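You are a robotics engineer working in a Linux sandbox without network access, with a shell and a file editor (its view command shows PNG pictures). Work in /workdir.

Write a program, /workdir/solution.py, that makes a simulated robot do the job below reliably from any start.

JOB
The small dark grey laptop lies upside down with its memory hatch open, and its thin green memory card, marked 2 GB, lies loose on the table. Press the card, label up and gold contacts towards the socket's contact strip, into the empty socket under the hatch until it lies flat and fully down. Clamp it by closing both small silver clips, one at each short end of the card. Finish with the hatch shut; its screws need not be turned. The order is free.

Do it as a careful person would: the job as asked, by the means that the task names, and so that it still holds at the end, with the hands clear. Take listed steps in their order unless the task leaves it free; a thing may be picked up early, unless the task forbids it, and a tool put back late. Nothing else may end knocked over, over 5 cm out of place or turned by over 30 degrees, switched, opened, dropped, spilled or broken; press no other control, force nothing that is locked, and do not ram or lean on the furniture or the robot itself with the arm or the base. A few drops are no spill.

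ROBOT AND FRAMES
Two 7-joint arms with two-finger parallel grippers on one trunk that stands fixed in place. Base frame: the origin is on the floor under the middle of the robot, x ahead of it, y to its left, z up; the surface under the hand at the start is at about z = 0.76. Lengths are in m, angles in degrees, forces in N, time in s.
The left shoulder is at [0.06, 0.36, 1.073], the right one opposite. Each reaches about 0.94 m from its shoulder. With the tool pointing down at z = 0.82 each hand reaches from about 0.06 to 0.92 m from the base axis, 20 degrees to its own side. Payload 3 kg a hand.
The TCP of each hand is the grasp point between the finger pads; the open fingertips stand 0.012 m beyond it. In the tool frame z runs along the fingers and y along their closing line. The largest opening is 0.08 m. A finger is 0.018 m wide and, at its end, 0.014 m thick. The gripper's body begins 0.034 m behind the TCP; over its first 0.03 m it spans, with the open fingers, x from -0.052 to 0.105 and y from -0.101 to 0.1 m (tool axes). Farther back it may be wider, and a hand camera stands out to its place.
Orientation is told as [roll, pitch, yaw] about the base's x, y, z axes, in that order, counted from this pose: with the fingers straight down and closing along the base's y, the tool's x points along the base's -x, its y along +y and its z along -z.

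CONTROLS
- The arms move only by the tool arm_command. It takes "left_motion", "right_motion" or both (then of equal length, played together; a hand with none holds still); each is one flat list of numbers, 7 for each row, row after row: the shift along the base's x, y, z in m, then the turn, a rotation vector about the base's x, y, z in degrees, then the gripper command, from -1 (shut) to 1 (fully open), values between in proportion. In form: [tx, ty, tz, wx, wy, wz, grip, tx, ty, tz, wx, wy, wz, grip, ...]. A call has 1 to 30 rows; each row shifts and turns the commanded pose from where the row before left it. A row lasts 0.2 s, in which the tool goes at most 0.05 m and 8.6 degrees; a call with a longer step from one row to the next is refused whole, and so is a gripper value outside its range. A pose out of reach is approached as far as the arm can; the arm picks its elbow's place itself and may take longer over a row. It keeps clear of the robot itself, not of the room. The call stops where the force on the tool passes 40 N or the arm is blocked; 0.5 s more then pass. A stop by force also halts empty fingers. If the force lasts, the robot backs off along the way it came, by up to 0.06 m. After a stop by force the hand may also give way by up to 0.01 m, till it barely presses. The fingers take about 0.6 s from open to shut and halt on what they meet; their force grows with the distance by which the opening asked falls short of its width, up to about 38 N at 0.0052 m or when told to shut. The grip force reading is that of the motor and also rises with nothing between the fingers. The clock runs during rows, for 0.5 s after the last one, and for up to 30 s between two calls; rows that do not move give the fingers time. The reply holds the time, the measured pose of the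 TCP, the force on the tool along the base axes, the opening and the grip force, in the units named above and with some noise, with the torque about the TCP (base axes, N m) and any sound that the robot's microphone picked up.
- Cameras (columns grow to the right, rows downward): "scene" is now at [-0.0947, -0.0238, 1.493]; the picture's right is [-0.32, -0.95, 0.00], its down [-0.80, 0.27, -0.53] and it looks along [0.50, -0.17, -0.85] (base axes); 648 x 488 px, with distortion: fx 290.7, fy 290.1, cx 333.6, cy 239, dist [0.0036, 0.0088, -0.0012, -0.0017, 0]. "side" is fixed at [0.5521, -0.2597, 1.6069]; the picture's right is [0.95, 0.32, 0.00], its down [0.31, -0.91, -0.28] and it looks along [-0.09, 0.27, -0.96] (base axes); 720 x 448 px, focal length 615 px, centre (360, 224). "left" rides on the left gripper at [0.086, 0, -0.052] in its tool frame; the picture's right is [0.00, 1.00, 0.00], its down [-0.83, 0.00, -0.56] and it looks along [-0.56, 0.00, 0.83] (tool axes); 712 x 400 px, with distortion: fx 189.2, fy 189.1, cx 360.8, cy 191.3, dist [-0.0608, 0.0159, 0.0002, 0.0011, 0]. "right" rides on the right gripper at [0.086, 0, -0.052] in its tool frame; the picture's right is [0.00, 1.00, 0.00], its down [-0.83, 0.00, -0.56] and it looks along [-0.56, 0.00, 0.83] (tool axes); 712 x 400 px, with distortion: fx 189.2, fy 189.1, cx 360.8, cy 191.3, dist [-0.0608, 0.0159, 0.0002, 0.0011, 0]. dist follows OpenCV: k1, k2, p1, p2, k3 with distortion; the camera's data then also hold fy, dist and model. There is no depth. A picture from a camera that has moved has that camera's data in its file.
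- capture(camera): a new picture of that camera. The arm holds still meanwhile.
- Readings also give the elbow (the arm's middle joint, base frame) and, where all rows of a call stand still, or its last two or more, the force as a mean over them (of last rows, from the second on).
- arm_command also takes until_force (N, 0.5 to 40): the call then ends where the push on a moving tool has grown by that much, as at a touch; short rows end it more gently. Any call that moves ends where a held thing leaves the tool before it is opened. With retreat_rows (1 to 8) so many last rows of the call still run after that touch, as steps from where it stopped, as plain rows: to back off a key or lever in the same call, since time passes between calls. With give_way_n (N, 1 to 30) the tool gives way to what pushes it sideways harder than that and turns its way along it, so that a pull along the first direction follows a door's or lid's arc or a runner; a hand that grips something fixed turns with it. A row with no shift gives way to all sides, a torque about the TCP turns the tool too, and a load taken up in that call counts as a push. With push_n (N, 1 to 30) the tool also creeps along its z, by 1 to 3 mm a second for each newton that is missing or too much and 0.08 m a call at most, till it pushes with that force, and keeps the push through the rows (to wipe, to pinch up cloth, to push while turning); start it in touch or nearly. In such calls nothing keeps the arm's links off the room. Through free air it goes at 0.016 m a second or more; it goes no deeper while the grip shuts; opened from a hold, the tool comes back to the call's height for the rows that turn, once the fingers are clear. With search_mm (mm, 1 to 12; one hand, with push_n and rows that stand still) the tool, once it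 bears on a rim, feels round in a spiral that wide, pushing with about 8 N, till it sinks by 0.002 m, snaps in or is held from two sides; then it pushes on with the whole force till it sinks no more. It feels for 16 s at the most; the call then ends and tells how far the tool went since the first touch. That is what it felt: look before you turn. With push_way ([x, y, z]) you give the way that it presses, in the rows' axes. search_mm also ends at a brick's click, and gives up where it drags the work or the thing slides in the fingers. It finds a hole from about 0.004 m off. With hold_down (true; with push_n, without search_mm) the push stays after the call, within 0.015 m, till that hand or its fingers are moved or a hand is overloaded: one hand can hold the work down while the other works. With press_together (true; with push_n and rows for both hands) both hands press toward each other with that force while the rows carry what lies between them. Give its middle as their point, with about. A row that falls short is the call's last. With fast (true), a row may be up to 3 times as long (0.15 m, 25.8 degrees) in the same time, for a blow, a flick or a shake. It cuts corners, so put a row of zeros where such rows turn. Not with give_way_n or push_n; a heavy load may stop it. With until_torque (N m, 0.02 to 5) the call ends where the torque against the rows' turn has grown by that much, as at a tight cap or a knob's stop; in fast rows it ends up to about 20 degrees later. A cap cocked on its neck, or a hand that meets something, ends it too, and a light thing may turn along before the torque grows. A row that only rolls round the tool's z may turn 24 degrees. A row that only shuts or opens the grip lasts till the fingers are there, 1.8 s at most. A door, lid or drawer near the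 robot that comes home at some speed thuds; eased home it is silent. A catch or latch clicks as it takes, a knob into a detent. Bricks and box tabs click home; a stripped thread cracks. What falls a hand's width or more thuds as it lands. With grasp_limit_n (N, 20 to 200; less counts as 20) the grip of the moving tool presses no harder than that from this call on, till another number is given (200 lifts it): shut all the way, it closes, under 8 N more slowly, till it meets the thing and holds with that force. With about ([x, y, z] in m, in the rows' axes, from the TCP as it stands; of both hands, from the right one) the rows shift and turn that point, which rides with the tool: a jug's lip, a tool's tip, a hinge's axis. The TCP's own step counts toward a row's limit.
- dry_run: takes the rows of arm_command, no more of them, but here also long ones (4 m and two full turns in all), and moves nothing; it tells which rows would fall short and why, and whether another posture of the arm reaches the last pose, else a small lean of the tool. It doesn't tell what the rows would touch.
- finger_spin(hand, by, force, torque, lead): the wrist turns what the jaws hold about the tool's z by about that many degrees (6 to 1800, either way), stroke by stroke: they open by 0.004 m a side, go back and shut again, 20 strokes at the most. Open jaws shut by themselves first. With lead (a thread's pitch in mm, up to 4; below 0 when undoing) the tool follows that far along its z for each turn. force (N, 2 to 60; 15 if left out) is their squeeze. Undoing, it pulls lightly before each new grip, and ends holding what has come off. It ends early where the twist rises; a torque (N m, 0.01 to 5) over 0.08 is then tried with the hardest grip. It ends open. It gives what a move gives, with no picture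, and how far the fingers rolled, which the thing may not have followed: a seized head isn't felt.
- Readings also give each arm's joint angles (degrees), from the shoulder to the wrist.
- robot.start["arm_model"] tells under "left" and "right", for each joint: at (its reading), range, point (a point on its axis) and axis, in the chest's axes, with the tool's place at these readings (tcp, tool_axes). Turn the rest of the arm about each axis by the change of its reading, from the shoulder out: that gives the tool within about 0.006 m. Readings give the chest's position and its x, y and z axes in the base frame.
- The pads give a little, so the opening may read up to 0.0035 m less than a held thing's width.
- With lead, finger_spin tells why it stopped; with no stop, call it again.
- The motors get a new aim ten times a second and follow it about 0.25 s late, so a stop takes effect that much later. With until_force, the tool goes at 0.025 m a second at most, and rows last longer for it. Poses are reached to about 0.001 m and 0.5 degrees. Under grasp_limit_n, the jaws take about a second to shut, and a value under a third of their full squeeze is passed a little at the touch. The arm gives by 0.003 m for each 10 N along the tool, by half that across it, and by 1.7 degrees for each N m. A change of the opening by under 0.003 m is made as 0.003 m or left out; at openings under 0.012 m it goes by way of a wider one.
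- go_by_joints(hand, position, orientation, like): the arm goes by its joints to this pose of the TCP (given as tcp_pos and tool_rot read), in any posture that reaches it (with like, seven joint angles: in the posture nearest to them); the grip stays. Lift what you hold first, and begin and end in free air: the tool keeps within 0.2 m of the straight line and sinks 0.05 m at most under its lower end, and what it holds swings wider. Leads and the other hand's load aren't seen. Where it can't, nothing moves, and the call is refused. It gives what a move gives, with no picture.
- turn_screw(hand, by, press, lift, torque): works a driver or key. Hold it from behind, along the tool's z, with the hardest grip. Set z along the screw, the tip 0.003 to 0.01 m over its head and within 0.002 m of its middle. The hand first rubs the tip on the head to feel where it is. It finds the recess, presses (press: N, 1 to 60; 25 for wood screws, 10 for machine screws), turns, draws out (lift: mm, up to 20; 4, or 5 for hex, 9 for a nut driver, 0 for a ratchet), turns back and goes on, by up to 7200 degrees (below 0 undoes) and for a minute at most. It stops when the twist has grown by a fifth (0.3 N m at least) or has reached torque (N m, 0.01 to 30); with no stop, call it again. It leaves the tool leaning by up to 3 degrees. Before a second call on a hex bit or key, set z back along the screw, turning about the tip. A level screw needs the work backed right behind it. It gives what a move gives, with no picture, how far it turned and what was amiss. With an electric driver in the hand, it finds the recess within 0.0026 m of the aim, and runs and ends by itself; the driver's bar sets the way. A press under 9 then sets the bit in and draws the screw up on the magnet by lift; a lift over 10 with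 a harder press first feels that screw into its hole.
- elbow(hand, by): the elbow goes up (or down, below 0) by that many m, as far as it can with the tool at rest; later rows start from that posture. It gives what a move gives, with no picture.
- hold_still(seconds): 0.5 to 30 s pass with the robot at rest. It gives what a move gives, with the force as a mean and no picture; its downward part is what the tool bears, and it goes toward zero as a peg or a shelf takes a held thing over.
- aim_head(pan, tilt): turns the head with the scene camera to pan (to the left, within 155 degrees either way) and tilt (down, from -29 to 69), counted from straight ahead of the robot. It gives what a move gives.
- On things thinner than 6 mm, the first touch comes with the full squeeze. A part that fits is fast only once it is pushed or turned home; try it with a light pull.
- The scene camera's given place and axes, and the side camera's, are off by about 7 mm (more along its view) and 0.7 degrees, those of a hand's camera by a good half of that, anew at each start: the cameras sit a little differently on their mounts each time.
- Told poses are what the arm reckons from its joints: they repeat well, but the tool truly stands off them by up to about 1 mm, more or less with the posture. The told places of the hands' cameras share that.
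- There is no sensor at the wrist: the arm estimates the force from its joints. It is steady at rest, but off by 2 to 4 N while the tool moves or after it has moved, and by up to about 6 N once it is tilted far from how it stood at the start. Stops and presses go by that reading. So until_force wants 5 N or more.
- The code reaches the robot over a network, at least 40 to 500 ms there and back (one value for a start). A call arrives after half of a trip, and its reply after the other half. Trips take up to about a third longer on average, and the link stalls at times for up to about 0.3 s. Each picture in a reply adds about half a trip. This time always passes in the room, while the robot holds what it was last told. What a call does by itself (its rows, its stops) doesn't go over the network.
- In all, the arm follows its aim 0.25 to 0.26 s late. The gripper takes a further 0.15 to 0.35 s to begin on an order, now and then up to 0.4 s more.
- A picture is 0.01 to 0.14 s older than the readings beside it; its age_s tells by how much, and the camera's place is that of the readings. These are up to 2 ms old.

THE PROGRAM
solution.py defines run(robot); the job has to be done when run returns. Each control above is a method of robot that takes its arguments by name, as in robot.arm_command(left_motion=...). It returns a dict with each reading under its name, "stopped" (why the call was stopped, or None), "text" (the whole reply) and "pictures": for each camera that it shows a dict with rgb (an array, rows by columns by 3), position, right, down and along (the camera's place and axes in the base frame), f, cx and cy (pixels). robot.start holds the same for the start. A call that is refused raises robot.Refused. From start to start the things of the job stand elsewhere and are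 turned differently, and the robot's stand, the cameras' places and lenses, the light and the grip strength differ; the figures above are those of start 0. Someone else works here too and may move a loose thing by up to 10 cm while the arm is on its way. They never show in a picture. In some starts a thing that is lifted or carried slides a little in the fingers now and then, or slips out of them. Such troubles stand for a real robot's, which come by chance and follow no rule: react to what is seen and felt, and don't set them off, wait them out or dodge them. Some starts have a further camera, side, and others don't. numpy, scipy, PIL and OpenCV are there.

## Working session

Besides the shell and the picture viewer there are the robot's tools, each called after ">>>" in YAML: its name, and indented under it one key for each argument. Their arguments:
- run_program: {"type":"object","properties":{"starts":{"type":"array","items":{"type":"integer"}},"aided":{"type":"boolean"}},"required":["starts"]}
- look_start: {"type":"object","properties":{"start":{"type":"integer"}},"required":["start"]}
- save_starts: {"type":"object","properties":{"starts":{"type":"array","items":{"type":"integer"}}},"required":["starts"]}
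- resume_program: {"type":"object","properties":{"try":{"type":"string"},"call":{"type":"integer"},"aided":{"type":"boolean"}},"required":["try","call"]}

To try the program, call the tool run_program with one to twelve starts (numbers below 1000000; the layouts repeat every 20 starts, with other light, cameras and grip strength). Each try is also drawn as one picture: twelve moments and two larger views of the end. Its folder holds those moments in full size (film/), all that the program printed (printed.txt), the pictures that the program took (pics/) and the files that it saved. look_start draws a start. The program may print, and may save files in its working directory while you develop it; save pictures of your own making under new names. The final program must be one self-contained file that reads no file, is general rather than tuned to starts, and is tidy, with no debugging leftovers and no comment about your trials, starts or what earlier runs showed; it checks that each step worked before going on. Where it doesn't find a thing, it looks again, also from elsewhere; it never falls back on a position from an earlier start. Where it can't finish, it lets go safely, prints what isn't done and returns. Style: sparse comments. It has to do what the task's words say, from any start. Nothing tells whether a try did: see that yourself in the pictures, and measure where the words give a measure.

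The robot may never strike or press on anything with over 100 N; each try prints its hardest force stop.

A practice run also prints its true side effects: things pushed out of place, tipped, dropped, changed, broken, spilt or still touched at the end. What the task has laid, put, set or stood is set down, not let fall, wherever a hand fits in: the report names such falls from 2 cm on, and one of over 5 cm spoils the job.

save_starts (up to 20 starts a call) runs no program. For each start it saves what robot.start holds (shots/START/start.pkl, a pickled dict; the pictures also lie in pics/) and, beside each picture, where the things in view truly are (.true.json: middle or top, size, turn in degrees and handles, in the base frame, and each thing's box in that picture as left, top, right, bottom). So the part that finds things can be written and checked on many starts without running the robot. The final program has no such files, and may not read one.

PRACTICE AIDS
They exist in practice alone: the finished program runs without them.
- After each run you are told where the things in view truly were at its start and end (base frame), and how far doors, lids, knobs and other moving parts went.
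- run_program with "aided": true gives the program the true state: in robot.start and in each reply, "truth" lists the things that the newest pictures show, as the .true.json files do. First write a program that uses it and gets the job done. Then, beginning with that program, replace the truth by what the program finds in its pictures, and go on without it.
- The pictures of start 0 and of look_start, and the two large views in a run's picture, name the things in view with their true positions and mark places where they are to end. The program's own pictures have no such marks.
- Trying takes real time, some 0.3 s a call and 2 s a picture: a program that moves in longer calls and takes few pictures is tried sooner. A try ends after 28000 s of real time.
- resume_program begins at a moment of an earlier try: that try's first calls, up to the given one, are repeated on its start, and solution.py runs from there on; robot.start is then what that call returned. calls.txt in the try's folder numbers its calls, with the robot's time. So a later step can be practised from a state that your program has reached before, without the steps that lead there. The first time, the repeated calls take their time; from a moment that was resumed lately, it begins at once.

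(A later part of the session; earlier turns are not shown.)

```bash
cd /workdir && cut -c1-190 runs/025_start9/verbose.txt | sed 's/  */ /g'; cat runs/025_start*/printed.txt
```

```text
 t2.7 use [ 449.4 450.7 1110.7 0. 0. 0. ] F [ 0.9 -0.3 2.2] w80.0 
 t3.8 use [ 631.18 -243.92 1002.7 0.2 0.1 -0.1 ] F [ 0.5 -0.2 -1. ] w80.0 
 t6.5 survey [ 539.61 -0.3 1020.2 0. 14.9 0. ] F [ 0.1 -2.1 0.5] w80.0 
 look 0 survey [ 539.61 -0.3 1020.2 0. 14.9 0. ] w80.0 small laptop [0.57, 0.05, 0.773] y90.0 t0 | hatch 118.2 | module [0.41, 0.1, 0.762] y90.0 t0
 search laptop 0.76 [567. 45. 760. 0. 0. 0.]
 t12.5 use [-116.9 -494.96 349. 0. 0. 0.2 ] F [ 0.5 1.4 -0.8] w80.0 
 t13.5 use [-117.12 404.8 350.4 -0.1 0.1 0. ] F [ 1.3 -2.2 0.4] w80.0 
 t17.9 calibrate [ 40.12 0.2 123.5 -0.2 29.9 -0.1 ] F [1.3 0.4 2. ] w80.0 
 look 1 calibrate [ 40.12 0.2 123.5 -0.2 29.9 -0.1 ] w80.0 small laptop [0.57, 0.05, 0.773] y90.0 t0 | left clip 65.0 | hatch 118.2 | module [0.41, 0.1, 0.762] y90.0 t0
 fit laptop share 0.90 n134 [ 5.13 3.6 -10.45 0.19 0.11 -0.03]
 t22.6 calibrate [ 55.32 74.99 124.3 65.2 14.9 -0.1 ] F [-0.5 -2.5 2.1] w80.0 
 look 2 calibrate [ 55.32 74.99 124.3 65.2 14.9 -0.1 ] w80.0 small laptop [0.57, 0.05, 0.773] y90.0 t0 | left clip 65.0 | right clip 65.0 | hatch 118.2 | module [0.41, 0.1, 0.762] y
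 fit laptop share 0.95 n141 [ 6.03 8.51 -9.95 0.13 -0.07 0.42]
 t27.1 calibrate [110.62 -0.46 124.3 0. -0.1 0.2 ] F [ 0.1 -0.9 2.8] w80.0 
 look 3 calibrate [110.62 -0.46 124.3 0. -0.1 0.2 ] w80.0 small laptop [0.57, 0.05, 0.773] y90.0 t0 | left clip 65.0 | right clip 65.0 | hatch 118.2 | module [0.41, 0.1, 0.762] y
 fit laptop share 0.97 n145 [ 9.94 3.49 -8.08 0.15 -0.24 0.25]
 t31.7 calibrate [ 54.9 -74.9 125. -65. 14.9 0. ] F [ 1.6 -0.7 1.8] w80.0 
 look 4 calibrate [ 54.9 -74.9 125. -65. 14.9 0. ] w80.0 small laptop [0.57, 0.05, 0.773] y90.0 t0 | left clip 65.0 | right clip 65.0 | hatch 118.2 | module [0.41, 0.1, 0.762] y90.0 t
 fit laptop share 0.89 n107 [ 3.46 0.21 -9.52 -0.02 -0.28 -0.27]
 t36.3 calibrate [-20.06 -0.07 124.48 0.2 9.9 0.2 ] F [ 0.5 -1.4 1.3] w80.0 
 look 5 calibrate [-20.06 -0.07 124.48 0.2 9.9 0.2 ] w80.0 small laptop [0.57, 0.05, 0.773] y90.0 t0 | hatch 118.2 | module [0.41, 0.1, 0.762] y90.0 t0
 fit laptop share 0.91 n134 [ 8.83 3.96 -9.42 0.64 -0.56 0.53]
 t39.8 calibrate [ 90.12 0.12 124.9 0. -0.1 0.1 ] F [ 1.1 -0.8 1. ] w80.0 
 t42.9 calibrate [90.12 0. 39.9 0. -0.1 0. ] F [ 1.8 -0.2 1.8] w80.0 
 look 6 calibrate [90.12 0. 39.9 0. -0.1 0. ] w80.0 small laptop [0.57, 0.05, 0.773] y90.0 t0 | left clip 65.0 | right clip 65.0 | hatch 118.2 | module [0.41, 0.1, 0.762] y90.0 t
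 fit laptop share 0.81 n132 [ 9.56 3.35 -7.15 0.11 0.37 -0.05]
 calibrate True left mount [ 1.33 -1.49 -10.27 0.12 -0.03 -0.04] L [569.81 49.9 760.17 0.01 0. 0. ]
 t47.3 find_card [ 87.11 -4.93 125.03 -0.01 -0.1 -0. ] F [1.1 0.2 1.7] w80.0 
 t49.5 find_card [-30.37 -50.3 259.72 0.09 14.7 -0. ] F [0.6 0.3 2.8] w80.0 
 look 7 find_card [-30.37 -50.3 259.72 0.09 14.7 -0. ] w80.0 small laptop [0.57, 0.05, 0.773] y90.0 t0 | hatch 118.2 | module [0.41, 0.1, 0.762] y90.0 t0
 search card 0.73 [-160.3 50.63 0. -0.01 0. 0. ]
 t53.2 find_card [-168.06 50.92 125. -0.11 9.9 -0.1 ] F [ 2. -0.2 1.8] w80.0 
 look 8 sight_card [-168.06 50.92 125. -0.11 9.9 -0.1 ] w80.0 small laptop [0.57, 0.05, 0.773] y90.0 t0 | hatch 118.2 | module [0.41, 0.1, 0.762] y90.0 t0
 search card 0.75 [-160.3 50.63 0. -0.01 0. 0. ]
 fit card share 0.93 n81 [-160.3 50.51 -0.01 0.39 -0. 0. ]
 t54.8 pick [-168.18 50.94 124.53 0.29 -0.1 0. ] F [ 0.9 -1. 0.9] w80.0 
 t57.9 pick [-168.68 50.46 40.43 0.29 -0.1 0.1 ] F [ 1.7 -0.4 3.8] w80.0 
 look 9 sight_card [-168.68 50.46 40.43 0.29 -0.1 0.1 ] w80.0 small laptop [0.57, 0.05, 0.773] y90.0 t0 | hatch 118.2 | module [0.41, 0.1, 0.762] y90.0 t0
 search card 0.74 [-161.3 50.5 -0.01 0.39 -0. 0. ]
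 fit card share 0.92 n81 [-160.34 50.31 0.04 0.42 -0. 0. ]
 t59.8 pick [-168.28 50.34 9.83 0.29 -0.1 0. ] F [0.9 0.1 3. ] w80.0 
 look 10 sight_card [-168.28 50.34 9.83 0.29 -0.1 0. ] w80.0 small laptop [0.57, 0.05, 0.773] y90.0 t0 | hatch 118.2 | module [0.41, 0.1, 0.762] y90.0 t0
 search card 0.71 [-162.34 50.29 0.04 0.42 -0. 0. ]
 fit card share 0.90 n80 [-160.88 50.2 -0.1 0.25 -0. 0. ]
 t61.1 pick [-168.38 50.36 4.83 0.29 -0.1 0.1 ] F [0.6 0.3 2. ] w80.0 
 t64.6 pick [-168.38 49.64 0.03 0.29 -0.1 0. ] F [1.1 0. 3. ] w80.0 stopped in row 14 (left hand): touch
 t65.7 pick [-168.38 49.64 0.03 0.29 -0.1 0. ] F [1. 0. 2.9] w80.0 
 t67.5 pick [-168.38 49.64 0.03 0.29 -0.1 0. ] F [0.9 0. 2.8] w72.0 
 t70.2 pick [-168.38 49.64 0.03 0.29 -0.1 0. ] F [1. 0. 2.8] w66.8 
 look 11 pick [-168.38 49.64 0.03 0.29 -0.1 0. ] w66.8 small laptop [0.57, 0.05, 0.773] y90.0 t0 | hatch 118.2 | module [0.41, 0.1, 0.762] y90.0 t0
 fit card share 0.95 n80 [-159.79 49.9 -0.21 0.26 -0.1 0. ]
 in_hand [ 8.59 0.22 -0.25 -0.03 -0. 0. ]
 t73.7 lay_in [-169.38 50.44 125.73 0.29 -0.1 0. ] F [ 0.8 -0.5 0.9] w66.8 
 t76.1 lay_in [ 18.27 -0.32 135.82 0.09 24.7 0. ] F [-1.1 -1.4 2.6] w66.8 
 look 12 lay_in [ 18.27 -0.32 135.82 0.09 24.7 0. ] w66.8 small laptop [0.57, 0.05, 0.773] y90.0 t0 | right clip 65.0 | hatch 118.2 | module [0.597, 0.05, 0.894] y90.0 t25
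 fit card share 0.95 n81 [ 25.64 -0.34 131.95 0.03 25.02 -0.03]
 in_hand [ 8.31 -0.03 -0.44 -0.05 0.32 -0.01]
 fit laptop share 0.91 n134 [-0.35 -0.08 -0. 0.11 -0. 0. ]
 t79.0 lay_in [ 3.68 -0.3 69.8 0.08 24.4 0.2 ] F [-0.6 -2.5 2.7] w66.8 
 look 13 lay_in [ 3.68 -0.3 69.8 0.08 24.4 0.2 ] w66.8 small laptop [0.57, 0.05, 0.773] y90.0 t0 | left clip 65.0 | right clip 65.0 | hatch 118.2 | module [0.582, 0.05, 0.828] y90.0 t
 fit card share 0.99 n83 [11.14 -0.41 66.16 -0.01 24.46 0.25]
 in_hand [ 8.3 -0.12 -0.23 -0.08 0.06 0.09]
 fit laptop share 0.75 n57 [ 0.47 0.08 -0. -0.19 0. -0. ]
 t80.8 lay_in [-6.67 -0.32 42.73 0.17 24.8 -0. ] F [ 0. -1. 3.1] w66.8 
 look 14 lay_in [-6.67 -0.32 42.73 0.17 24.8 -0. ] w66.8 small laptop [0.57, 0.05, 0.773] y90.0 t0 | hatch 118.2 | module [0.572, 0.05, 0.801] y90.0 t25
 fit card share 0.94 n81 [ 1.32 -0.48 38.91 0.08 23.65 0.06]
 in_hand [ 8.85 -0.18 -0.11 -0.08 -1.15 0.09]
 fit laptop share 0.86 n86 [ 0.43 -0.1 -0. 0.27 -0. -0. ]
 t82.1 lay_in [-7.12 -0.15 42.64 -0. 26. 0.2 ] F [-0.8 0.2 3.2] w66.8 
 t83.5 lay_in [-2.63 0.44 37.76 1.4 26. 3.2 ] F [ 1.5 -0.8 1.5] w66.8 
 t85.8 lay_in [-2.53 0.14 33.06 1.4 26. 3.2 ] F [ 1.9 -1.4 0.8] w66.8 
 t87.8 lay_in [-2.04 -1.44 33.06 1.6 26. 3.4 ] F [2.4 2.2 2. ] w66.8 
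 t89.7 lay_in [-2.37 -2.02 30.51 0.2 25.7 0. ] F [-0.2 -0.1 2.5] w66.8 
 t92.1 lay_in [ 0.93 -1.14 30.41 0.3 25.7 0. ] F [-0.1 -1. 3.6] w66.8 
 t94.3 lay_in [ 1.33 -1.54 30.61 0.2 25.7 0. ] F [-0.4 -0.6 2.8] w71.6 
 t96.0 lay_in [ 5.43 -1.75 45.21 0.2 25.7 0. ] F [ 3. -1.6 2.5] w71.6 
 t97.9 inspect [ 3.91 -0.44 47.76 -0.1 20.1 -0.1 ] F [ 0.6 -0.7 1.7] w79.6 
 look 15 inspect [ 3.91 -0.44 47.76 -0.1 20.1 -0.1 ] w79.6 small laptop [0.57, 0.049, 0.773] y90.0 t0 | left clip 65.0 | right clip 65.0 | hatch 118.7 | module [0.58, 0.048, 0.782] y90.0
 fit laptop share 0.84 n101 [-0.09 -1.53 0. -0.14 -0. 0. ]
 search card 0.70 [ 8. -1. 21.3 -0. 0. -0. ]
 fit card share 0.94 n82 [ 9.12 -0.25 20.4 0.58 -0.87 0.82]
 inspect [-0.88 -0.25 0.1 0.58 -0.87 0.82]
 t102.9 press_home [ 4.18 1.02 47.23 0.14 19.7 0. ] F [ 0.4 -0.8 2.2] w0.0 
 t104.5 press_home [-1.62 -0.98 35.13 0.14 19.7 0. ] F [ 1.5 -1.3 1.8] w0.0 
 t109.1 press_home [-1.52 -0.88 27.23 0.14 19.7 0. ] F [1. 0.4 2.5] w0.0 heard: snap | stopped in row 20 (left hand): touch
 t110.5 press_home [-1.42 -1.38 39.63 0.14 19.7 0. ] F [ 1.1 -2. 0.9] w0.0 
 t112.2 inspect [ 4.1 -0.88 47.62 0.14 19.6 0. ] F [ 1.1 -0.2 2.5] w79.6 
 look 16 inspect [ 4.1 -0.88 47.62 0.14 19.6 0. ] w79.6 small laptop [0.57, 0.049, 0.773] y90.0 t0 | left clip 65.0 | right clip 65.0 | hatch 118.8 | module [0.58, 0.049, 0.782] y90.0
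 fit laptop share 0.87 n106 [-0.05 0.1 0. 0.04 -0. 0. ]
 search card 0.69 [ 8. 0. 21.3 -0. 0. 0. ]
 fit card share 0.96 n82 [ 9.2 0.03 20.8 0.69 -0.3 0.67]
 inspect [-0.8 0.03 0.5 0.69 -0.3 0.67]
 t114.0 inspect [ 4.05 -0.99 47.52 0.1 19.6 -0. ] F [ 1. -0.2 2.5] w79.6 
 look 17 inspect [ 4.05 -0.99 47.52 0.1 19.6 -0. ] w79.6 small laptop [0.57, 0.049, 0.773] y90.0 t0 | left clip 65.0 | right clip 65.0 | hatch 118.8 | module [0.58, 0.049, 0.782] y90.0
 fit laptop share 0.86 n105 [ 0.02 -0.05 0. 0.04 -0. 0. ]
 search card 0.69 [ 8. 0. 21.3 0. 0. -0. ]
 fit card share 0.96 n82 [ 9.23 0.07 20.71 0.49 -0.14 0.22]
 inspect [-0.77 0.07 0.41 0.49 -0.14 0.22]
 clip_shut False
 clip_shut False
 t117.5 close_clips [ 4.03 -0.94 47.52 0.06 19.6 -0. ] F [ 1. -0.2 2.5] w39.6 
 t120.0 close_clips [ -6.49 -24.89 33.23 0.06 14.9 0.1 ] F [-0.1 -0.4 2.1] w39.6 
 t123.5 close_clips [ -6.39 -24.71 28.33 0.06 14.9 -0. ] F [-0.3 -1.3 2.8] w39.6 stopped in row 14 (left hand): touch
 t127.1 close_clips [ -6.16 -11.71 28.63 0.06 14.9 -0. ] F [ 0.1 -0.4 3.6] w39.6 
 t128.3 close_clips [ -5.84 -11.84 28.42 -0.04 14.8 -0.2 ] F [-1.8 1.1 8.8] w39.2 
 t129.6 close_clips [ -5.41 -10.95 27.82 0.06 14.7 -0.2 ] F [-0.2 1.3 9.9] w39.2 
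 t130.8 close_clips [ -5.39 -10.79 27.61 -0.04 14.6 -0.4 ] F [-1.1 0.5 12.8] w39.2 heard: click
 t132.3 close_clips [ -6.46 -11.79 28.73 0.06 14.9 0.1 ] F [0.4 0.3 2.4] w39.6 
 t133.9 close_clips [ -6.16 -11.99 38.93 0.06 14.9 0.1 ] F [1.4 0.1 1. ] w39.6 
 t136.7 close_clips [-5.97 23.31 33.23 0.06 14.9 0.1 ] F [ 1.7 -2.3 2.4] w39.6 
 t140.2 close_clips [-6.37 23.41 28.03 0.06 14.9 0.1 ] F [ 2.2 -1.2 2.9] w39.6 stopped in row 14 (left hand): touch
 t143.8 close_clips [-5.98 10.43 28.62 0.06 14.8 0.2 ] F [1.3 1.9 5.4] w39.6 
 t145.0 close_clips [-5.98 9.93 28.22 0.06 14.8 0.2 ] F [-0.1 1.2 7.1] w39.6 
 t146.3 close_clips [-5.87 9.25 27.72 0.16 14.7 0.3 ] F [ 1. 1.7 10.1] w39.6 heard: click
 t147.5 close_clips [-6.3 10.51 28.73 0.06 14.9 0.1 ] F [1.4 0.1 2.7] w39.6 
 t149.1 close_clips [-6. 10.31 39.03 0.06 14.9 0.1 ] F [ 1.8 -0.5 1.8] w39.6 
 t151.0 inspect [ 4.03 -0.96 48.12 0.16 19.6 -0.1 ] F [0.1 0.6 0.9] w79.6 
 look 18 inspect [ 4.03 -0.96 48.12 0.16 19.6 -0.1 ] w79.6 small laptop [0.57, 0.049, 0.773] y90.0 t0 | left clip -0.0 | right clip -0.0 | hatch 119.1 | module [0.58, 0.049, 0.782] y90.0
 fit laptop share 0.87 n106 [ 0.2 -0.02 0. 0.03 -0. 0. ]
 search card 0.67 [ 8. -1. 21.3 -0. 0. -0. ]
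 fit card share 0.94 n84 [ 8.93 0.11 21.17 0.68 -0.16 0.43]
 inspect [-1.07 0.11 0.87 0.68 -0.16 0.43]
 clip_shut True
 clip_shut True
 t153.7 shut_hatch [ 3.61 -1.03 124.53 0.14 19.7 -0. ] F [ 2.6 -0.5 1.9] w42.4 
 t155.3 shut_hatch [-101.11 -1.3 125.23 -0.26 -0.2 -0. ] F [1. 0.2 1.3] w42.4 
 t157.4 shut_hatch [-99.63 -0.81 81.63 -0.26 -0.1 -0. ] F [-0.4 0.6 1.2] w42.4 
 t164.0 shut_hatch [12.77 -0.53 65.53 -0.26 -0.1 -0. ] F [-0.2 -0.3 2.6] w42.4 
 t166.4 shut_hatch [25.67 -1.17 35.13 -0.26 -0.1 -0. ] F [ 0.6 -0.5 2. ] w42.4 
 t170.5 shut_hatch [25.47 -0.87 29.43 -0.26 -0.1 -0. ] F [1.3 0. 2.4] w42.4 stopped in row 17 (left hand): touch
 t173.5 shut_hatch [71.07 -0.6 79.63 -0.26 -0.1 -0. ] F [ 0.5 0.7 -0.2] w80.0 
 look 19 shut_hatch [71.07 -0.6 79.63 -0.26 -0.1 -0. ] w80.0 small laptop [0.57, 0.049, 0.773] y90.0 t0 | hatch 1.1 | module [0.58, 0.049, 0.782] y90.0 t0
 fit card share 0.21 n19 [11.05 0.57 20.3 -0.23 -0. 0. ]
 t175.5 run [ 70.97 -1.4 124.63 -0.26 -0.1 -0. ] F [ 0.3 -0.4 -0.8] w80.0 
 t177.3 run [ 70.67 -1.2 250.03 -0.26 -0.1 -0. ] F [-0.7 -1.1 1.2] w80.0 
```

View /workdir/runs/025_start9/film.png

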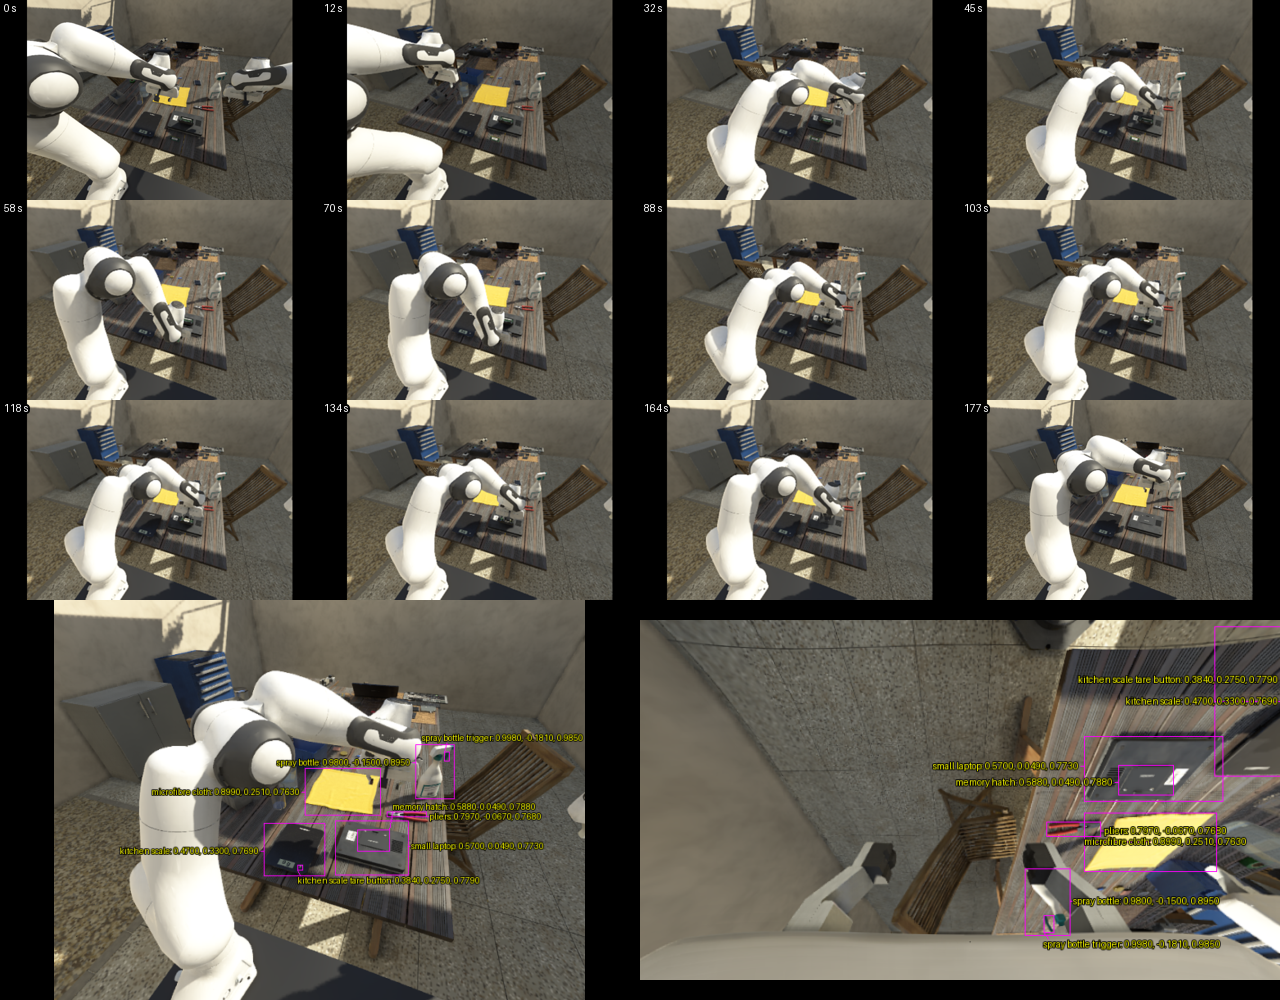

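>>> run_program:
  starts: [103,116,119,110,112,115,117,118,101,107]

```text
start 103: the program ran to its end; ended at 164 s after 95 calls; force stops 0; side effects: none; picture: runs/026_start103/film.png
truly, at the start (base frame, m): small laptop middle [0.62, 0.0, 0.773], turned 90.0 degrees; memory hatch middle [0.575, 0.0, 0.825], turned to 118.2 degrees (shut 0.0, open 120.0); kitchen scale middle [0.52, 0.28, 0.769], turned -90.0 degrees; kitchen scale tare button middle [0.434, 0.225, 0.779], slid to -0.0 (shut 0.0, open 0.002); drinking glass middle [0.73, 0.46, 0.815], turned 90.0 degrees; memory module middle [0.46, 0.05, 0.762], turned 90.0 degrees; water beaker middle [0.86, 0.47, 0.825], turned 90.0 degrees; pliers middle [0.847, -0.117, 0.768], turned 100.0 degrees
truly, at the end (base frame, m): small laptop middle [0.62, -0.001, 0.773], turned 90.0 degrees; memory hatch middle [0.638, -0.001, 0.788], turned to 1.1 degrees (shut 0.0, open 120.0); memory module middle [0.63, -0.001, 0.782], turned 90.0 degrees; pliers middle [0.847, -0.117, 0.768], turned 100.0 degrees; kitchen scale middle [0.52, 0.28, 0.769], turned -90.0 degrees; kitchen scale tare button middle [0.434, 0.225, 0.779], slid to -0.0 (shut 0.0, open 0.002); microfibre cloth middle [0.949, 0.201, 0.763], its own corners [[1.126, 0.044, 0.763], [1.105, 0.367, 0.764], [0.782, 0.352, 0.763], [0.803, 0.03, 0.765]], 100% lying open; drinking glass middle [0.73, 0.46, 0.815], turned 90.0 degrees; spray bottle middle [1.03, -0.2, 0.895], turned 120.0 degrees; spray bottle trigger middle [1.048, -0.231, 0.985], turned to -0.0 degrees (shut 0.0, open 20.0)
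truly, parts that move: memory hatch turns from 0 (shut) to 120 (open) degrees: 118.2 at the start, 1.1 to 119.2 on the way, 1.1 at the end; kitchen scale tare button slides from 0 (shut) to 2 (open) mm: -0 at the start, -0 to -0 on the way, -0 at the end; spray bottle trigger turns from 0 (shut) to 20 (open) degrees: -0 at the start, -0 to -0 on the way, -0 at the end; left memory clip turns from 0 (shut) to 65 (open) degrees: 65 at the start, -0 to 65 on the way, -0 at the end; right memory clip turns from 0 (shut) to 65 (open) degrees: 65 at the start, -0 to 65 on the way, 0 at the end; left hatch screw turns from 0 (shut) to 1440 (open) degrees: -0 at the start, -0 to -0 on the way, 0 at the end; right hatch screw turns from 0 (shut) to 1440 (open) degrees: -0 at the start, -0 to -0 on the way, 0 at the end

start 116: the program ran to its end; ended at 159 s after 86 calls; force stops 1, the hardest at 40 N; side effects: none; picture: runs/026_start116/film.png
truly, at the start (base frame, m): small laptop middle [0.57, 0.1, 0.773], turned 90.0 degrees; memory hatch middle [0.525, 0.1, 0.825], turned to 118.2 degrees (shut 0.0, open 120.0); kitchen scale middle [0.47, 0.38, 0.769], turned -90.0 degrees; kitchen scale tare button middle [0.384, 0.325, 0.779], slid to -0.0 (shut 0.0, open 0.002); drinking glass middle [0.68, 0.56, 0.815], turned 90.0 degrees; pliers middle [0.797, -0.017, 0.768], turned 100.0 degrees; memory module middle [0.41, 0.15, 0.762], turned 90.0 degrees; water beaker middle [0.81, 0.57, 0.825], turned 90.0 degrees; microfibre cloth middle [0.899, 0.301, 0.763], its own corners [[1.076, 0.144, 0.763], [1.055, 0.467, 0.764], [0.732, 0.452, 0.763], [0.753, 0.13, 0.765]], 100% lying open
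truly, at the end (base frame, m): small laptop middle [0.57, 0.098, 0.773], turned 90.0 degrees; left memory clip middle [0.572, 0.063, 0.784], turned to 0.0 degrees (shut 0.0, open 65.0); right memory clip middle [0.572, 0.136, 0.783], turned to 31.6 degrees (shut 0.0, open 65.0); memory hatch middle [0.524, 0.098, 0.825], turned to 118.9 degrees (shut 0.0, open 120.0); right hatch screw middle [0.508, 0.138, 0.849], turned to 0.0 degrees (shut 0.0, open 1440.0); left hatch screw middle [0.508, 0.058, 0.849], turned to 0.0 degrees (shut 0.0, open 1440.0); memory module middle [0.58, 0.098, 0.782], turned 89.0 degrees; kitchen scale tare button middle [0.384, 0.325, 0.779], slid to -0.0 (shut 0.0, open 0.002); kitchen scale middle [0.47, 0.38, 0.769], turned -90.0 degrees; pliers middle [0.797, -0.017, 0.768], turned 100.0 degrees
truly, parts that move: memory hatch turns from 0 (shut) to 120 (open) degrees: 118.2 at the start, 118.2 to 118.9 on the way, 118.9 at the end; kitchen scale tare button slides from 0 (shut) to 2 (open) mm: -0 at the start, -0 to -0 on the way, -0 at the end; left memory clip turns from 0 (shut) to 65 (open) degrees: 65 at the start, -0 to 65 on the way, 0 at the end; right memory clip turns from 0 (shut) to 65 (open) degrees: 65 at the start, 31.6 to 65 on the way, 31.6 at the end; left hatch screw turns from 0 (shut) to 1440 (open) degrees: -0 at the start, -0 to -0 on the way, 0 at the end; right hatch screw turns from 0 (shut) to 1440 (open) degrees: -0 at the start, -0 to -0 on the way, 0 at the end
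Not done: closing the clips, shutting the hatch - the arm was blocked or at the end of its reach

start 119: the program ran to its end; ended at 171 s after 101 calls; force stops 0; side effects: none; picture: runs/026_start119/film.png
truly, at the start (base frame, m): small laptop middle [0.62, 0.1, 0.773], turned 90.0 degrees; memory hatch middle [0.575, 0.1, 0.825], turned to 118.2 degrees (shut 0.0, open 120.0); kitchen scale tare button middle [0.434, 0.325, 0.779], slid to -0.0 (shut 0.0, open 0.002); kitchen scale middle [0.52, 0.38, 0.769], turned -90.0 degrees; memory module middle [0.46, 0.15, 0.762], turned 90.0 degrees; pliers middle [0.847, -0.017, 0.768], turned 100.0 degrees; drinking glass middle [0.73, 0.56, 0.815], turned 90.0 degrees
truly, at the end (base frame, m): small laptop middle [0.621, 0.1, 0.773], turned 90.0 degrees; memory hatch middle [0.638, 0.1, 0.788], turned to 1.1 degrees (shut 0.0, open 120.0); left hatch screw middle [0.668, 0.06, 0.791], turned to 0.0 degrees (shut 0.0, open 1440.0); right hatch screw middle [0.668, 0.14, 0.791], turned to 0.0 degrees (shut 0.0, open 1440.0); memory module middle [0.631, 0.1, 0.782], turned 89.0 degrees; pliers middle [0.847, -0.017, 0.768], turned 100.0 degrees; kitchen scale middle [0.52, 0.38, 0.769], turned -90.0 degrees; microfibre cloth middle [0.949, 0.301, 0.763], its own corners [[1.126, 0.144, 0.763], [1.105, 0.467, 0.764], [0.782, 0.452, 0.763], [0.803, 0.13, 0.765]], 100% lying open; kitchen scale tare button middle [0.434, 0.325, 0.779], slid to -0.0 (shut 0.0, open 0.002); spray bottle middle [1.03, -0.1, 0.895], turned 120.0 degrees; spray bottle trigger middle [1.048, -0.131, 0.985], turned to -0.0 degrees (shut 0.0, open 20.0)
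truly, parts that move: memory hatch turns from 0 (shut) to 120 (open) degrees: 118.2 at the start, 1.1 to 118.9 on the way, 1.1 at the end; kitchen scale tare button slides from 0 (shut) to 2 (open) mm: -0 at the start, -0 to -0 on the way, -0 at the end; left memory clip turns from 0 (shut) to 65 (open) degrees: 65 at the start, -0 to 65 on the way, -0 at the end; right memory clip turns from 0 (shut) to 65 (open) degrees: 65 at the start, -0 to 65 on the way, -0 at the end; left hatch screw turns from 0 (shut) to 1440 (open) degrees: -0 at the start, -0 to -0 on the way, 0 at the end; right hatch screw turns from 0 (shut) to 1440 (open) degrees: -0 at the start, -0 to -0 on the way, 0 at the end; spray bottle trigger turns from 0 (shut) to 20 (open) degrees: -0 at the start, -0 to -0 on the way, -0 at the end

start 110: the program ran to its end; ended at 178 s after 103 calls; force stops 0; side effects: none; picture: runs/026_start110/film.png
truly, at the start (base frame, m): small laptop middle [0.57, 0.05, 0.773], turned 90.0 degrees; left memory clip middle [0.572, 0.011, 0.782], turned to 65.0 degrees (shut 0.0, open 65.0); right memory clip middle [0.572, 0.09, 0.782], turned to 65.0 degrees (shut 0.0, open 65.0); memory hatch middle [0.525, 0.05, 0.825], turned to 118.2 degrees (shut 0.0, open 120.0); kitchen scale middle [0.47, 0.33, 0.769], turned -90.0 degrees; kitchen scale tare button middle [0.384, 0.275, 0.779], slid to -0.0 (shut 0.0, open 0.002); memory module middle [0.41, 0.1, 0.762], turned 90.0 degrees; drinking glass middle [0.68, 0.51, 0.815], turned 90.0 degrees; pliers middle [0.797, -0.067, 0.768], turned 100.0 degrees
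truly, at the end (base frame, m): small laptop middle [0.57, 0.049, 0.773], turned 90.0 degrees; left memory clip middle [0.572, 0.013, 0.784], turned to -0.0 degrees (shut 0.0, open 65.0); right memory clip middle [0.572, 0.085, 0.784], turned to -0.0 degrees (shut 0.0, open 65.0); memory hatch middle [0.588, 0.049, 0.788], turned to 1.1 degrees (shut 0.0, open 120.0); right hatch screw middle [0.617, 0.089, 0.791], turned to 0.0 degrees (shut 0.0, open 1440.0); left hatch screw middle [0.617, 0.009, 0.791], turned to 0.0 degrees (shut 0.0, open 1440.0); memory module middle [0.58, 0.049, 0.782], turned 90.0 degrees; pliers middle [0.797, -0.067, 0.768], turned 100.0 degrees; kitchen scale middle [0.47, 0.33, 0.769], turned -90.0 degrees; microfibre cloth middle [0.899, 0.251, 0.763], its own corners [[1.076, 0.094, 0.763], [1.055, 0.417, 0.764], [0.732, 0.402, 0.763], [0.753, 0.08, 0.765]], 100% lying open; kitchen scale tare button middle [0.384, 0.275, 0.779], slid to -0.0 (shut 0.0, open 0.002); spray bottle middle [0.98, -0.15, 0.895], turned 120.0 degrees; spray bottle trigger middle [0.998, -0.181, 0.985], turned to -0.0 degrees (shut 0.0, open 20.0)
truly, parts that move: left memory clip turns from 0 (shut) to 65 (open) degrees: 65 at the start, -0 to 65 on the way, -0 at the end; right memory clip turns from 0 (shut) to 65 (open) degrees: 65 at the start, -0 to 65 on the way, -0 at the end; memory hatch turns from 0 (shut) to 120 (open) degrees: 118.2 at the start, 1.1 to 119.2 on the way, 1.1 at the end; kitchen scale tare button slides from 0 (shut) to 2 (open) mm: -0 at the start, -0 to -0 on the way, -0 at the end; left hatch screw turns from 0 (shut) to 1440 (open) degrees: -0 at the start, -0 to -0 on the way, 0 at the end; right hatch screw turns from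 0 (shut) to 1440 (open) degrees: -0 at the start, -0 to -0 on the way, 0 at the end; spray bottle trigger turns from 0 (shut) to 20 (open) degrees: -0 at the start, -0 to -0 on the way, -0 at the end

start 112: the program ran to its end; ended at 206 s after 95 calls; force stops 0; side effects: none; picture: runs/026_start112/film.png
truly, at the start (base frame, m): small laptop middle [0.47, -0.1, 0.773], turned 90.0 degrees; memory hatch middle [0.425, -0.1, 0.825], turned to 118.2 degrees (shut 0.0, open 120.0); drinking glass middle [0.58, 0.36, 0.815], turned 90.0 degrees; water beaker middle [0.71, 0.37, 0.825], turned 90.0 degrees; kitchen scale middle [0.37, 0.18, 0.769], turned -90.0 degrees; microfibre cloth middle [0.799, 0.101, 0.763], its own corners [[0.976, -0.056, 0.763], [0.955, 0.267, 0.764], [0.632, 0.252, 0.763], [0.653, -0.07, 0.765]], 100% lying open; pliers middle [0.697, -0.217, 0.768], turned 100.0 degrees; kitchen scale tare button middle [0.284, 0.125, 0.779], slid to -0.0 (shut 0.0, open 0.002)
truly, at the end (base frame, m): small laptop middle [0.47, -0.101, 0.773], turned 90.0 degrees; memory hatch middle [0.488, -0.101, 0.788], turned to 1.1 degrees (shut 0.0, open 120.0); memory module middle [0.48, -0.101, 0.782], turned 90.0 degrees; pliers middle [0.697, -0.217, 0.768], turned 100.0 degrees; drinking glass middle [0.58, 0.36, 0.815], turned 90.0 degrees; parts bin middle [0.55, 0.58, 0.797], turned 160.0 degrees; water beaker middle [0.71, 0.37, 0.825], turned 90.0 degrees; kitchen scale middle [0.37, 0.18, 0.769], turned -90.0 degrees; microfibre cloth middle [0.799, 0.101, 0.763], its own corners [[0.976, -0.056, 0.763], [0.955, 0.267, 0.764], [0.632, 0.252, 0.763], [0.653, -0.07, 0.765]], 100% lying open; kitchen scale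 tare button middle [0.284, 0.125, 0.779], slid to -0.0 (shut 0.0, open 0.002); spray bottle middle [0.88, -0.3, 0.895], turned 120.0 degrees; spray bottle trigger middle [0.898, -0.331, 0.985], turned to -0.0 degrees (shut 0.0, open 20.0)
truly, parts that move: memory hatch turns from 0 (shut) to 120 (open) degrees: 118.2 at the start, 1.1 to 118.8 on the way, 1.1 at the end; kitchen scale tare button slides from 0 (shut) to 2 (open) mm: -0 at the start, -0 to -0 on the way, -0 at the end; left memory clip turns from 0 (shut) to 65 (open) degrees: 65 at the start, 0.3 to 65 on the way, 0.3 at the end; right memory clip turns from 0 (shut) to 65 (open) degrees: 65 at the start, 0 to 65 on the way, -0 at the end; left hatch screw turns from 0 (shut) to 1440 (open) degrees: -0 at the start, -0 to -0 on the way, -0 at the end; spray bottle trigger turns from 0 (shut) to 20 (open) degrees: -0 at the start, -0 to -0 on the way, -0 at the end; right hatch screw turns from 0 (shut) to 1440 (open) degrees: -0 at the start, -0 to -0 on the way, 0 at the end

start 115: the program ran to its end; ended at 177 s after 100 calls; force stops 0; side effects: none; picture: runs/026_start115/film.png
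truly, at the start (base frame, m): small laptop middle [0.47, 0.05, 0.773], turned 90.0 degrees; left memory clip middle [0.472, 0.011, 0.782], turned to 65.0 degrees (shut 0.0, open 65.0); right memory clip middle [0.472, 0.09, 0.782], turned to 65.0 degrees (shut 0.0, open 65.0); memory hatch middle [0.425, 0.05, 0.825], turned to 118.2 degrees (shut 0.0, open 120.0); pliers middle [0.697, -0.067, 0.768], turned 100.0 degrees; right hatch screw middle [0.409, 0.09, 0.85], turned to -0.0 degrees (shut 0.0, open 1440.0); drinking glass middle [0.58, 0.51, 0.815], turned 90.0 degrees; spray bottle middle [0.88, -0.15, 0.895], turned 120.0 degrees; microfibre cloth middle [0.799, 0.251, 0.763], its own corners [[0.976, 0.094, 0.763], [0.955, 0.417, 0.764], [0.632, 0.402, 0.763], [0.653, 0.08, 0.765]], 100% lying open; water beaker middle [0.71, 0.52, 0.825], turned 90.0 degrees; kitchen scale middle [0.37, 0.33, 0.769], turned -90.0 degrees; kitchen scale tare button middle [0.284, 0.275, 0.779], slid to -0.0 (shut 0.0, open 0.002); memory module middle [0.31, 0.1, 0.762], turned 90.0 degrees
truly, at the end (base frame, m): small laptop middle [0.47, 0.049, 0.773], turned 90.0 degrees; memory hatch middle [0.488, 0.049, 0.788], turned to 1.1 degrees (shut 0.0, open 120.0); right hatch screw middle [0.517, 0.089, 0.791], turned to 0.0 degrees (shut 0.0, open 1440.0); left hatch screw middle [0.517, 0.009, 0.791], turned to 0.0 degrees (shut 0.0, open 1440.0); memory module middle [0.48, 0.049, 0.782], turned 90.0 degrees; pliers middle [0.697, -0.067, 0.768], turned 100.0 degrees; kitchen scale middle [0.37, 0.33, 0.769], turned -90.0 degrees; microfibre cloth middle [0.799, 0.251, 0.763], its own corners [[0.976, 0.094, 0.763], [0.955, 0.417, 0.764], [0.632, 0.402, 0.763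], [0.653, 0.08, 0.765]], 100% lying open; kitchen scale tare button middle [0.284, 0.275, 0.779], slid to -0.0 (shut 0.0, open 0.002); spray bottle middle [0.88, -0.15, 0.895], turned 120.0 degrees; spray bottle trigger middle [0.898, -0.181, 0.985], turned to -0.0 degrees (shut 0.0, open 20.0)
truly, parts that move: left memory clip turns from 0 (shut) to 65 (open) degrees: 65 at the start, -0 to 65 on the way, -0 at the end; right memory clip turns from 0 (shut) to 65 (open) degrees: 65 at the start, -0 to 65 on the way, -0 at the end; memory hatch turns from 0 (shut) to 120 (open) degrees: 118.2 at the start, 1.1 to 119 on the way, 1.1 at the end; right hatch screw turns from 0 (shut) to 1440 (open) degrees: -0 at the start, -0 to -0 on the way, 0 at the end; kitchen scale tare button slides from 0 (shut) to 2 (open) mm: -0 at the start, -0 to -0 on the way, -0 at the end; left hatch screw turns from 0 (shut) to 1440 (open) degrees: -0 at the start, -0 to -0 on the way, 0 at the end; spray bottle trigger turns from 0 (shut) to 20 (open) degrees: -0 at the start, -0 to -0 on the way, -0 at the end

start 117: the program ran to its end; ended at 167 s after 97 calls; force stops 0; side effects: none; picture: runs/026_start117/film.png
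truly, at the start (base frame, m): small laptop middle [0.52, 0.0, 0.773], turned 90.0 degrees; memory hatch middle [0.475, 0.0, 0.825], turned to 118.2 degrees (shut 0.0, open 120.0); kitchen scale middle [0.42, 0.28, 0.769], turned -90.0 degrees; kitchen scale tare button middle [0.334, 0.225, 0.779], slid to -0.0 (shut 0.0, open 0.002); drinking glass middle [0.63, 0.46, 0.815], turned 90.0 degrees; memory module middle [0.36, 0.05, 0.762], turned 90.0 degrees; pliers middle [0.747, -0.118, 0.768], turned 100.0 degrees; water beaker middle [0.76, 0.47, 0.825], turned 90.0 degrees
truly, at the end (base frame, m): small laptop middle [0.52, 0.0, 0.773], turned 90.0 degrees; memory hatch middle [0.538, 0.0, 0.788], turned to 1.1 degrees (shut 0.0, open 120.0); memory module middle [0.53, 0.0, 0.782], turned 89.0 degrees; pliers middle [0.747, -0.118, 0.768], turned 100.0 degrees; drinking glass middle [0.63, 0.46, 0.815], turned 90.0 degrees; kitchen scale middle [0.42, 0.28, 0.769], turned -90.0 degrees; microfibre cloth middle [0.849, 0.201, 0.763], its own corners [[1.026, 0.043, 0.763], [1.005, 0.366, 0.764], [0.683, 0.352, 0.763], [0.703, 0.03, 0.765]], 100% lying open; kitchen scale tare button middle [0.334, 0.225, 0.779], slid to -0.0 (shut 0.0, open 0.002); spray bottle middle [0.93, -0.2, 0.895], turned 120.0 degrees; spray bottle trigger middle [0.948, -0.232, 0.985], turned to -0.0 degrees (shut 0.0, open 20.0); parts bin middle [0.6, 0.68, 0.797], turned 160.0 degrees; water beaker middle [0.76, 0.47, 0.825], turned 90.0 degrees
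truly, parts that move: memory hatch turns from 0 (shut) to 120 (open) degrees: 118.2 at the start, 1.1 to 118.8 on the way, 1.1 at the end; kitchen scale tare button slides from 0 (shut) to 2 (open) mm: -0 at the start, -0 to -0 on the way, -0 at the end; left memory clip turns from 0 (shut) to 65 (open) degrees: 65 at the start, -0 to 65 on the way, 0 at the end; right memory clip turns from 0 (shut) to 65 (open) degrees: 65 at the start, -0 to 65 on the way, -0 at the end; left hatch screw turns from 0 (shut) to 1440 (open) degrees: -0 at the start, -0 to -0 on the way, 0 at the end; spray bottle trigger turns from 0 (shut) to 20 (open) degrees: -0 at the start, -0 to -0 on the way, -0 at the end; right hatch screw turns from 0 (shut) to 1440 (open) degrees: -0 at the start, -0 to -0 on the way, 0 at the end

start 118: the program ran to its end; ended at 194 s after 101 calls; force stops 0; side effects: none; picture: runs/026_start118/film.png
truly, at the start (base frame, m): small laptop middle [0.47, 0.05, 0.773], turned 90.0 degrees; left memory clip middle [0.472, 0.01, 0.782], turned to 65.0 degrees (shut 0.0, open 65.0); right memory clip middle [0.472, 0.09, 0.782], turned to 65.0 degrees (shut 0.0, open 65.0); memory hatch middle [0.425, 0.05, 0.825], turned to 118.2 degrees (shut 0.0, open 120.0); spray bottle trigger middle [0.898, -0.182, 0.985], turned to -0.0 degrees (shut 0.0, open 20.0); pliers middle [0.697, -0.068, 0.768], turned 100.0 degrees; spray bottle middle [0.88, -0.15, 0.895], turned 120.0 degrees; kitchen scale middle [0.37, 0.33, 0.769], turned -90.0 degrees; kitchen scale tare button middle [0.284, 0.275, 0.779], slid to -0.0 (shut 0.0, open 0.002); drinking glass middle [0.58, 0.51, 0.815], turned 90.0 degrees; memory module middle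 [0.31, 0.1, 0.762], turned 90.0 degrees; water beaker middle [0.71, 0.52, 0.825], turned 90.0 degrees; microfibre cloth middle [0.799, 0.251, 0.763], its own corners [[0.976, 0.093, 0.763], [0.955, 0.416, 0.764], [0.633, 0.402, 0.763], [0.653, 0.08, 0.765]], 100% lying open
truly, at the end (base frame, m): small laptop middle [0.47, 0.049, 0.773], turned 90.0 degrees; memory hatch middle [0.488, 0.049, 0.788], turned to 1.1 degrees (shut 0.0, open 120.0); right hatch screw middle [0.517, 0.089, 0.791], turned to -0.0 degrees (shut 0.0, open 1440.0); left hatch screw middle [0.517, 0.009, 0.791], turned to 0.0 degrees (shut 0.0, open 1440.0); memory module middle [0.48, 0.049, 0.782], turned 90.0 degrees; pliers middle [0.697, -0.068, 0.768], turned 100.0 degrees; kitchen scale middle [0.37, 0.33, 0.769], turned -90.0 degrees; microfibre cloth middle [0.799, 0.251, 0.763], its own corners [[0.976, 0.093, 0.763], [0.955, 0.416, 0.764], [0.633, 0.402, 0.763], [0.653, 0.08, 0.765]], 100% lying open; kitchen scale tare button middle [0.284, 0.275, 0.779], slid to -0.0 (shut 0.0, open 0.002); spray bottle middle [0.88, -0.15, 0.895], turned 120.0 degrees; spray bottle trigger middle [0.898, -0.182, 0.985], turned to -0.0 degrees (shut 0.0, open 20.0)
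truly, parts that move: left memory clip turns from 0 (shut) to 65 (open) degrees: 65 at the start, -0 to 65 on the way, -0 at the end; right memory clip turns from 0 (shut) to 65 (open) degrees: 65 at the start, -0 to 65 on the way, -0 at the end; memory hatch turns from 0 (shut) to 120 (open) degrees: 118.2 at the start, 1.1 to 118.8 on the way, 1.1 at the end; spray bottle trigger turns from 0 (shut) to 20 (open) degrees: -0 at the start, -0 to -0 on the way, -0 at the end; kitchen scale tare button slides from 0 (shut) to 2 (open) mm: -0 at the start, -0 to -0 on the way, -0 at the end; left hatch screw turns from 0 (shut) to 1440 (open) degrees: -0 at the start, -0 to -0 on the way, 0 at the end; right hatch screw turns from 0 (shut) to 1440 (open) degrees: -0 at the start, -0 to -0 on the way, -0 at the end

start 101: the program ran to its end; ended at 189 s after 101 calls; force stops 0; side effects: none; picture: runs/026_start101/film.png
truly, at the start (base frame, m): small laptop middle [0.47, 0.05, 0.773], turned 90.0 degrees; memory hatch middle [0.425, 0.05, 0.825], turned to 118.2 degrees (shut 0.0, open 120.0); kitchen scale middle [0.37, 0.33, 0.769], turned -90.0 degrees; drinking glass middle [0.58, 0.51, 0.815], turned 90.0 degrees; spray bottle trigger middle [0.898, -0.182, 0.985], turned to -0.0 degrees (shut 0.0, open 20.0); kitchen scale tare button middle [0.284, 0.275, 0.779], slid to -0.0 (shut 0.0, open 0.002); pliers middle [0.697, -0.068, 0.768], turned 100.0 degrees; water beaker middle [0.71, 0.52, 0.825], turned 90.0 degrees; spray bottle middle [0.88, -0.15, 0.895], turned 120.0 degrees; memory module middle [0.31, 0.1, 0.762], turned 90.0 degrees; microfibre cloth middle [0.799, 0.251, 0.763], its own corners [[0.976, 0.093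, 0.763], [0.955, 0.416, 0.764], [0.633, 0.402, 0.763], [0.653, 0.08, 0.765]], 100% lying open
truly, at the end (base frame, m): small laptop middle [0.47, 0.049, 0.773], turned 90.0 degrees; memory hatch middle [0.488, 0.049, 0.788], turned to 1.1 degrees (shut 0.0, open 120.0); right hatch screw middle [0.517, 0.089, 0.791], turned to -0.0 degrees (shut 0.0, open 1440.0); left hatch screw middle [0.517, 0.009, 0.791], turned to 0.0 degrees (shut 0.0, open 1440.0); memory module middle [0.48, 0.049, 0.782], turned 91.0 degrees; pliers middle [0.697, -0.068, 0.768], turned 100.0 degrees; kitchen scale middle [0.37, 0.33, 0.769], turned -90.0 degrees; microfibre cloth middle [0.799, 0.251, 0.763], its own corners [[0.976, 0.093, 0.763], [0.955, 0.416, 0.764], [0.633, 0.402, 0.763], [0.653, 0.08, 0.765]], 100% lying open; kitchen scale tare button middle [0.284, 0.275, 0.779], slid to -0.0 (shut 0.0, open 0.002); spray bottle middle [0.88, -0.15, 0.895], turned 120.0 degrees; spray bottle trigger middle [0.898, -0.182, 0.985], turned to -0.0 degrees (shut 0.0, open 20.0)
truly, parts that move: memory hatch turns from 0 (shut) to 120 (open) degrees: 118.2 at the start, 1.1 to 118.8 on the way, 1.1 at the end; spray bottle trigger turns from 0 (shut) to 20 (open) degrees: -0 at the start, -0 to -0 on the way, -0 at the end; kitchen scale tare button slides from 0 (shut) to 2 (open) mm: -0 at the start, -0 to -0 on the way, -0 at the end; left memory clip turns from 0 (shut) to 65 (open) degrees: 65 at the start, -0 to 65 on the way, -0 at the end; right memory clip turns from 0 (shut) to 65 (open) degrees: 65 at the start, -0 to 65 on the way, -0 at the end; left hatch screw turns from 0 (shut) to 1440 (open) degrees: -0 at the start, -0 to -0 on the way, 0 at the end; right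 hatch screw turns from 0 (shut) to 1440 (open) degrees: -0 at the start, -0 to -0 on the way, -0 at the end

start 107: the program ran to its end; ended at 181 s after 100 calls; force stops 0; side effects: none; picture: runs/026_start107/film.png
truly, at the start (base frame, m): small laptop middle [0.47, 0.05, 0.773], turned 90.0 degrees; left memory clip middle [0.472, 0.01, 0.782], turned to 65.0 degrees (shut 0.0, open 65.0); right memory clip middle [0.472, 0.09, 0.782], turned to 65.0 degrees (shut 0.0, open 65.0); memory hatch middle [0.425, 0.05, 0.825], turned to 118.2 degrees (shut 0.0, open 120.0); drinking glass middle [0.58, 0.51, 0.815], turned 90.0 degrees; pliers middle [0.697, -0.068, 0.768], turned 100.0 degrees; kitchen scale middle [0.37, 0.33, 0.769], turned -90.0 degrees; microfibre cloth middle [0.799, 0.251, 0.763], its own corners [[0.976, 0.093, 0.763], [0.955, 0.416, 0.764], [0.633, 0.402, 0.763], [0.653, 0.08, 0.765]], 100% lying open; water beaker middle [0.71, 0.52, 0.825], turned 90.0 degrees; kitchen scale tare button middle [0.284, 0.275, 0.779], slid to -0.0 (shut 0.0, open 0.002); memory module middle [0.31, 0.1, 0.762], turned 90.0 degrees; spray bottle trigger middle [0.898, -0.182, 0.985], turned to -0.0 degrees (shut 0.0, open 20.0); spray bottle middle [0.88, -0.15, 0.895], turned 120.0 degrees
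truly, at the end (base frame, m): small laptop middle [0.47, 0.049, 0.773], turned 90.0 degrees; memory hatch middle [0.488, 0.049, 0.788], turned to 1.1 degrees (shut 0.0, open 120.0); right hatch screw middle [0.517, 0.089, 0.791], turned to 0.0 degrees (shut 0.0, open 1440.0); left hatch screw middle [0.517, 0.009, 0.791], turned to 0.0 degrees (shut 0.0, open 1440.0); memory module middle [0.48, 0.049, 0.782], turned 90.0 degrees; pliers middle [0.697, -0.068, 0.768], turned 100.0 degrees; kitchen scale middle [0.37, 0.33, 0.769], turned -90.0 degrees; microfibre cloth middle [0.799, 0.251, 0.763], its own corners [[0.976, 0.093, 0.763], [0.955, 0.416, 0.764], [0.633, 0.402, 0.763], [0.653, 0.08, 0.765]], 100% lying open; kitchen scale tare button middle [0.284, 0.275, 0.779], slid to -0.0 (shut 0.0, open 0.002); spray bottle middle [0.88, -0.15, 0.895], turned 120.0 degrees; spray bottle trigger middle [0.898, -0.182, 0.985], turned to -0.0 degrees (shut 0.0, open 20.0)
truly, parts that move: left memory clip turns from 0 (shut) to 65 (open) degrees: 65 at the start, -0 to 65 on the way, -0 at the end; right memory clip turns from 0 (shut) to 65 (open) degrees: 65 at the start, -0 to 65 on the way, -0 at the end; memory hatch turns from 0 (shut) to 120 (open) degrees: 118.2 at the start, 1.1 to 118.7 on the way, 1.1 at the end; kitchen scale tare button slides from 0 (shut) to 2 (open) mm: -0 at the start, -0 to -0 on the way, -0 at the end; spray bottle trigger turns from 0 (shut) to 20 (open) degrees: -0 at the start, -0 to -0 on the way, -0 at the end; left hatch screw turns from 0 (shut) to 1440 (open) degrees: -0 at the start, -0 to -0 on the way, 0 at the end; right hatch screw turns from 0 (shut) to 1440 (open) degrees: -0 at the start, -0 to -0 on the way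, 0 at the end
```

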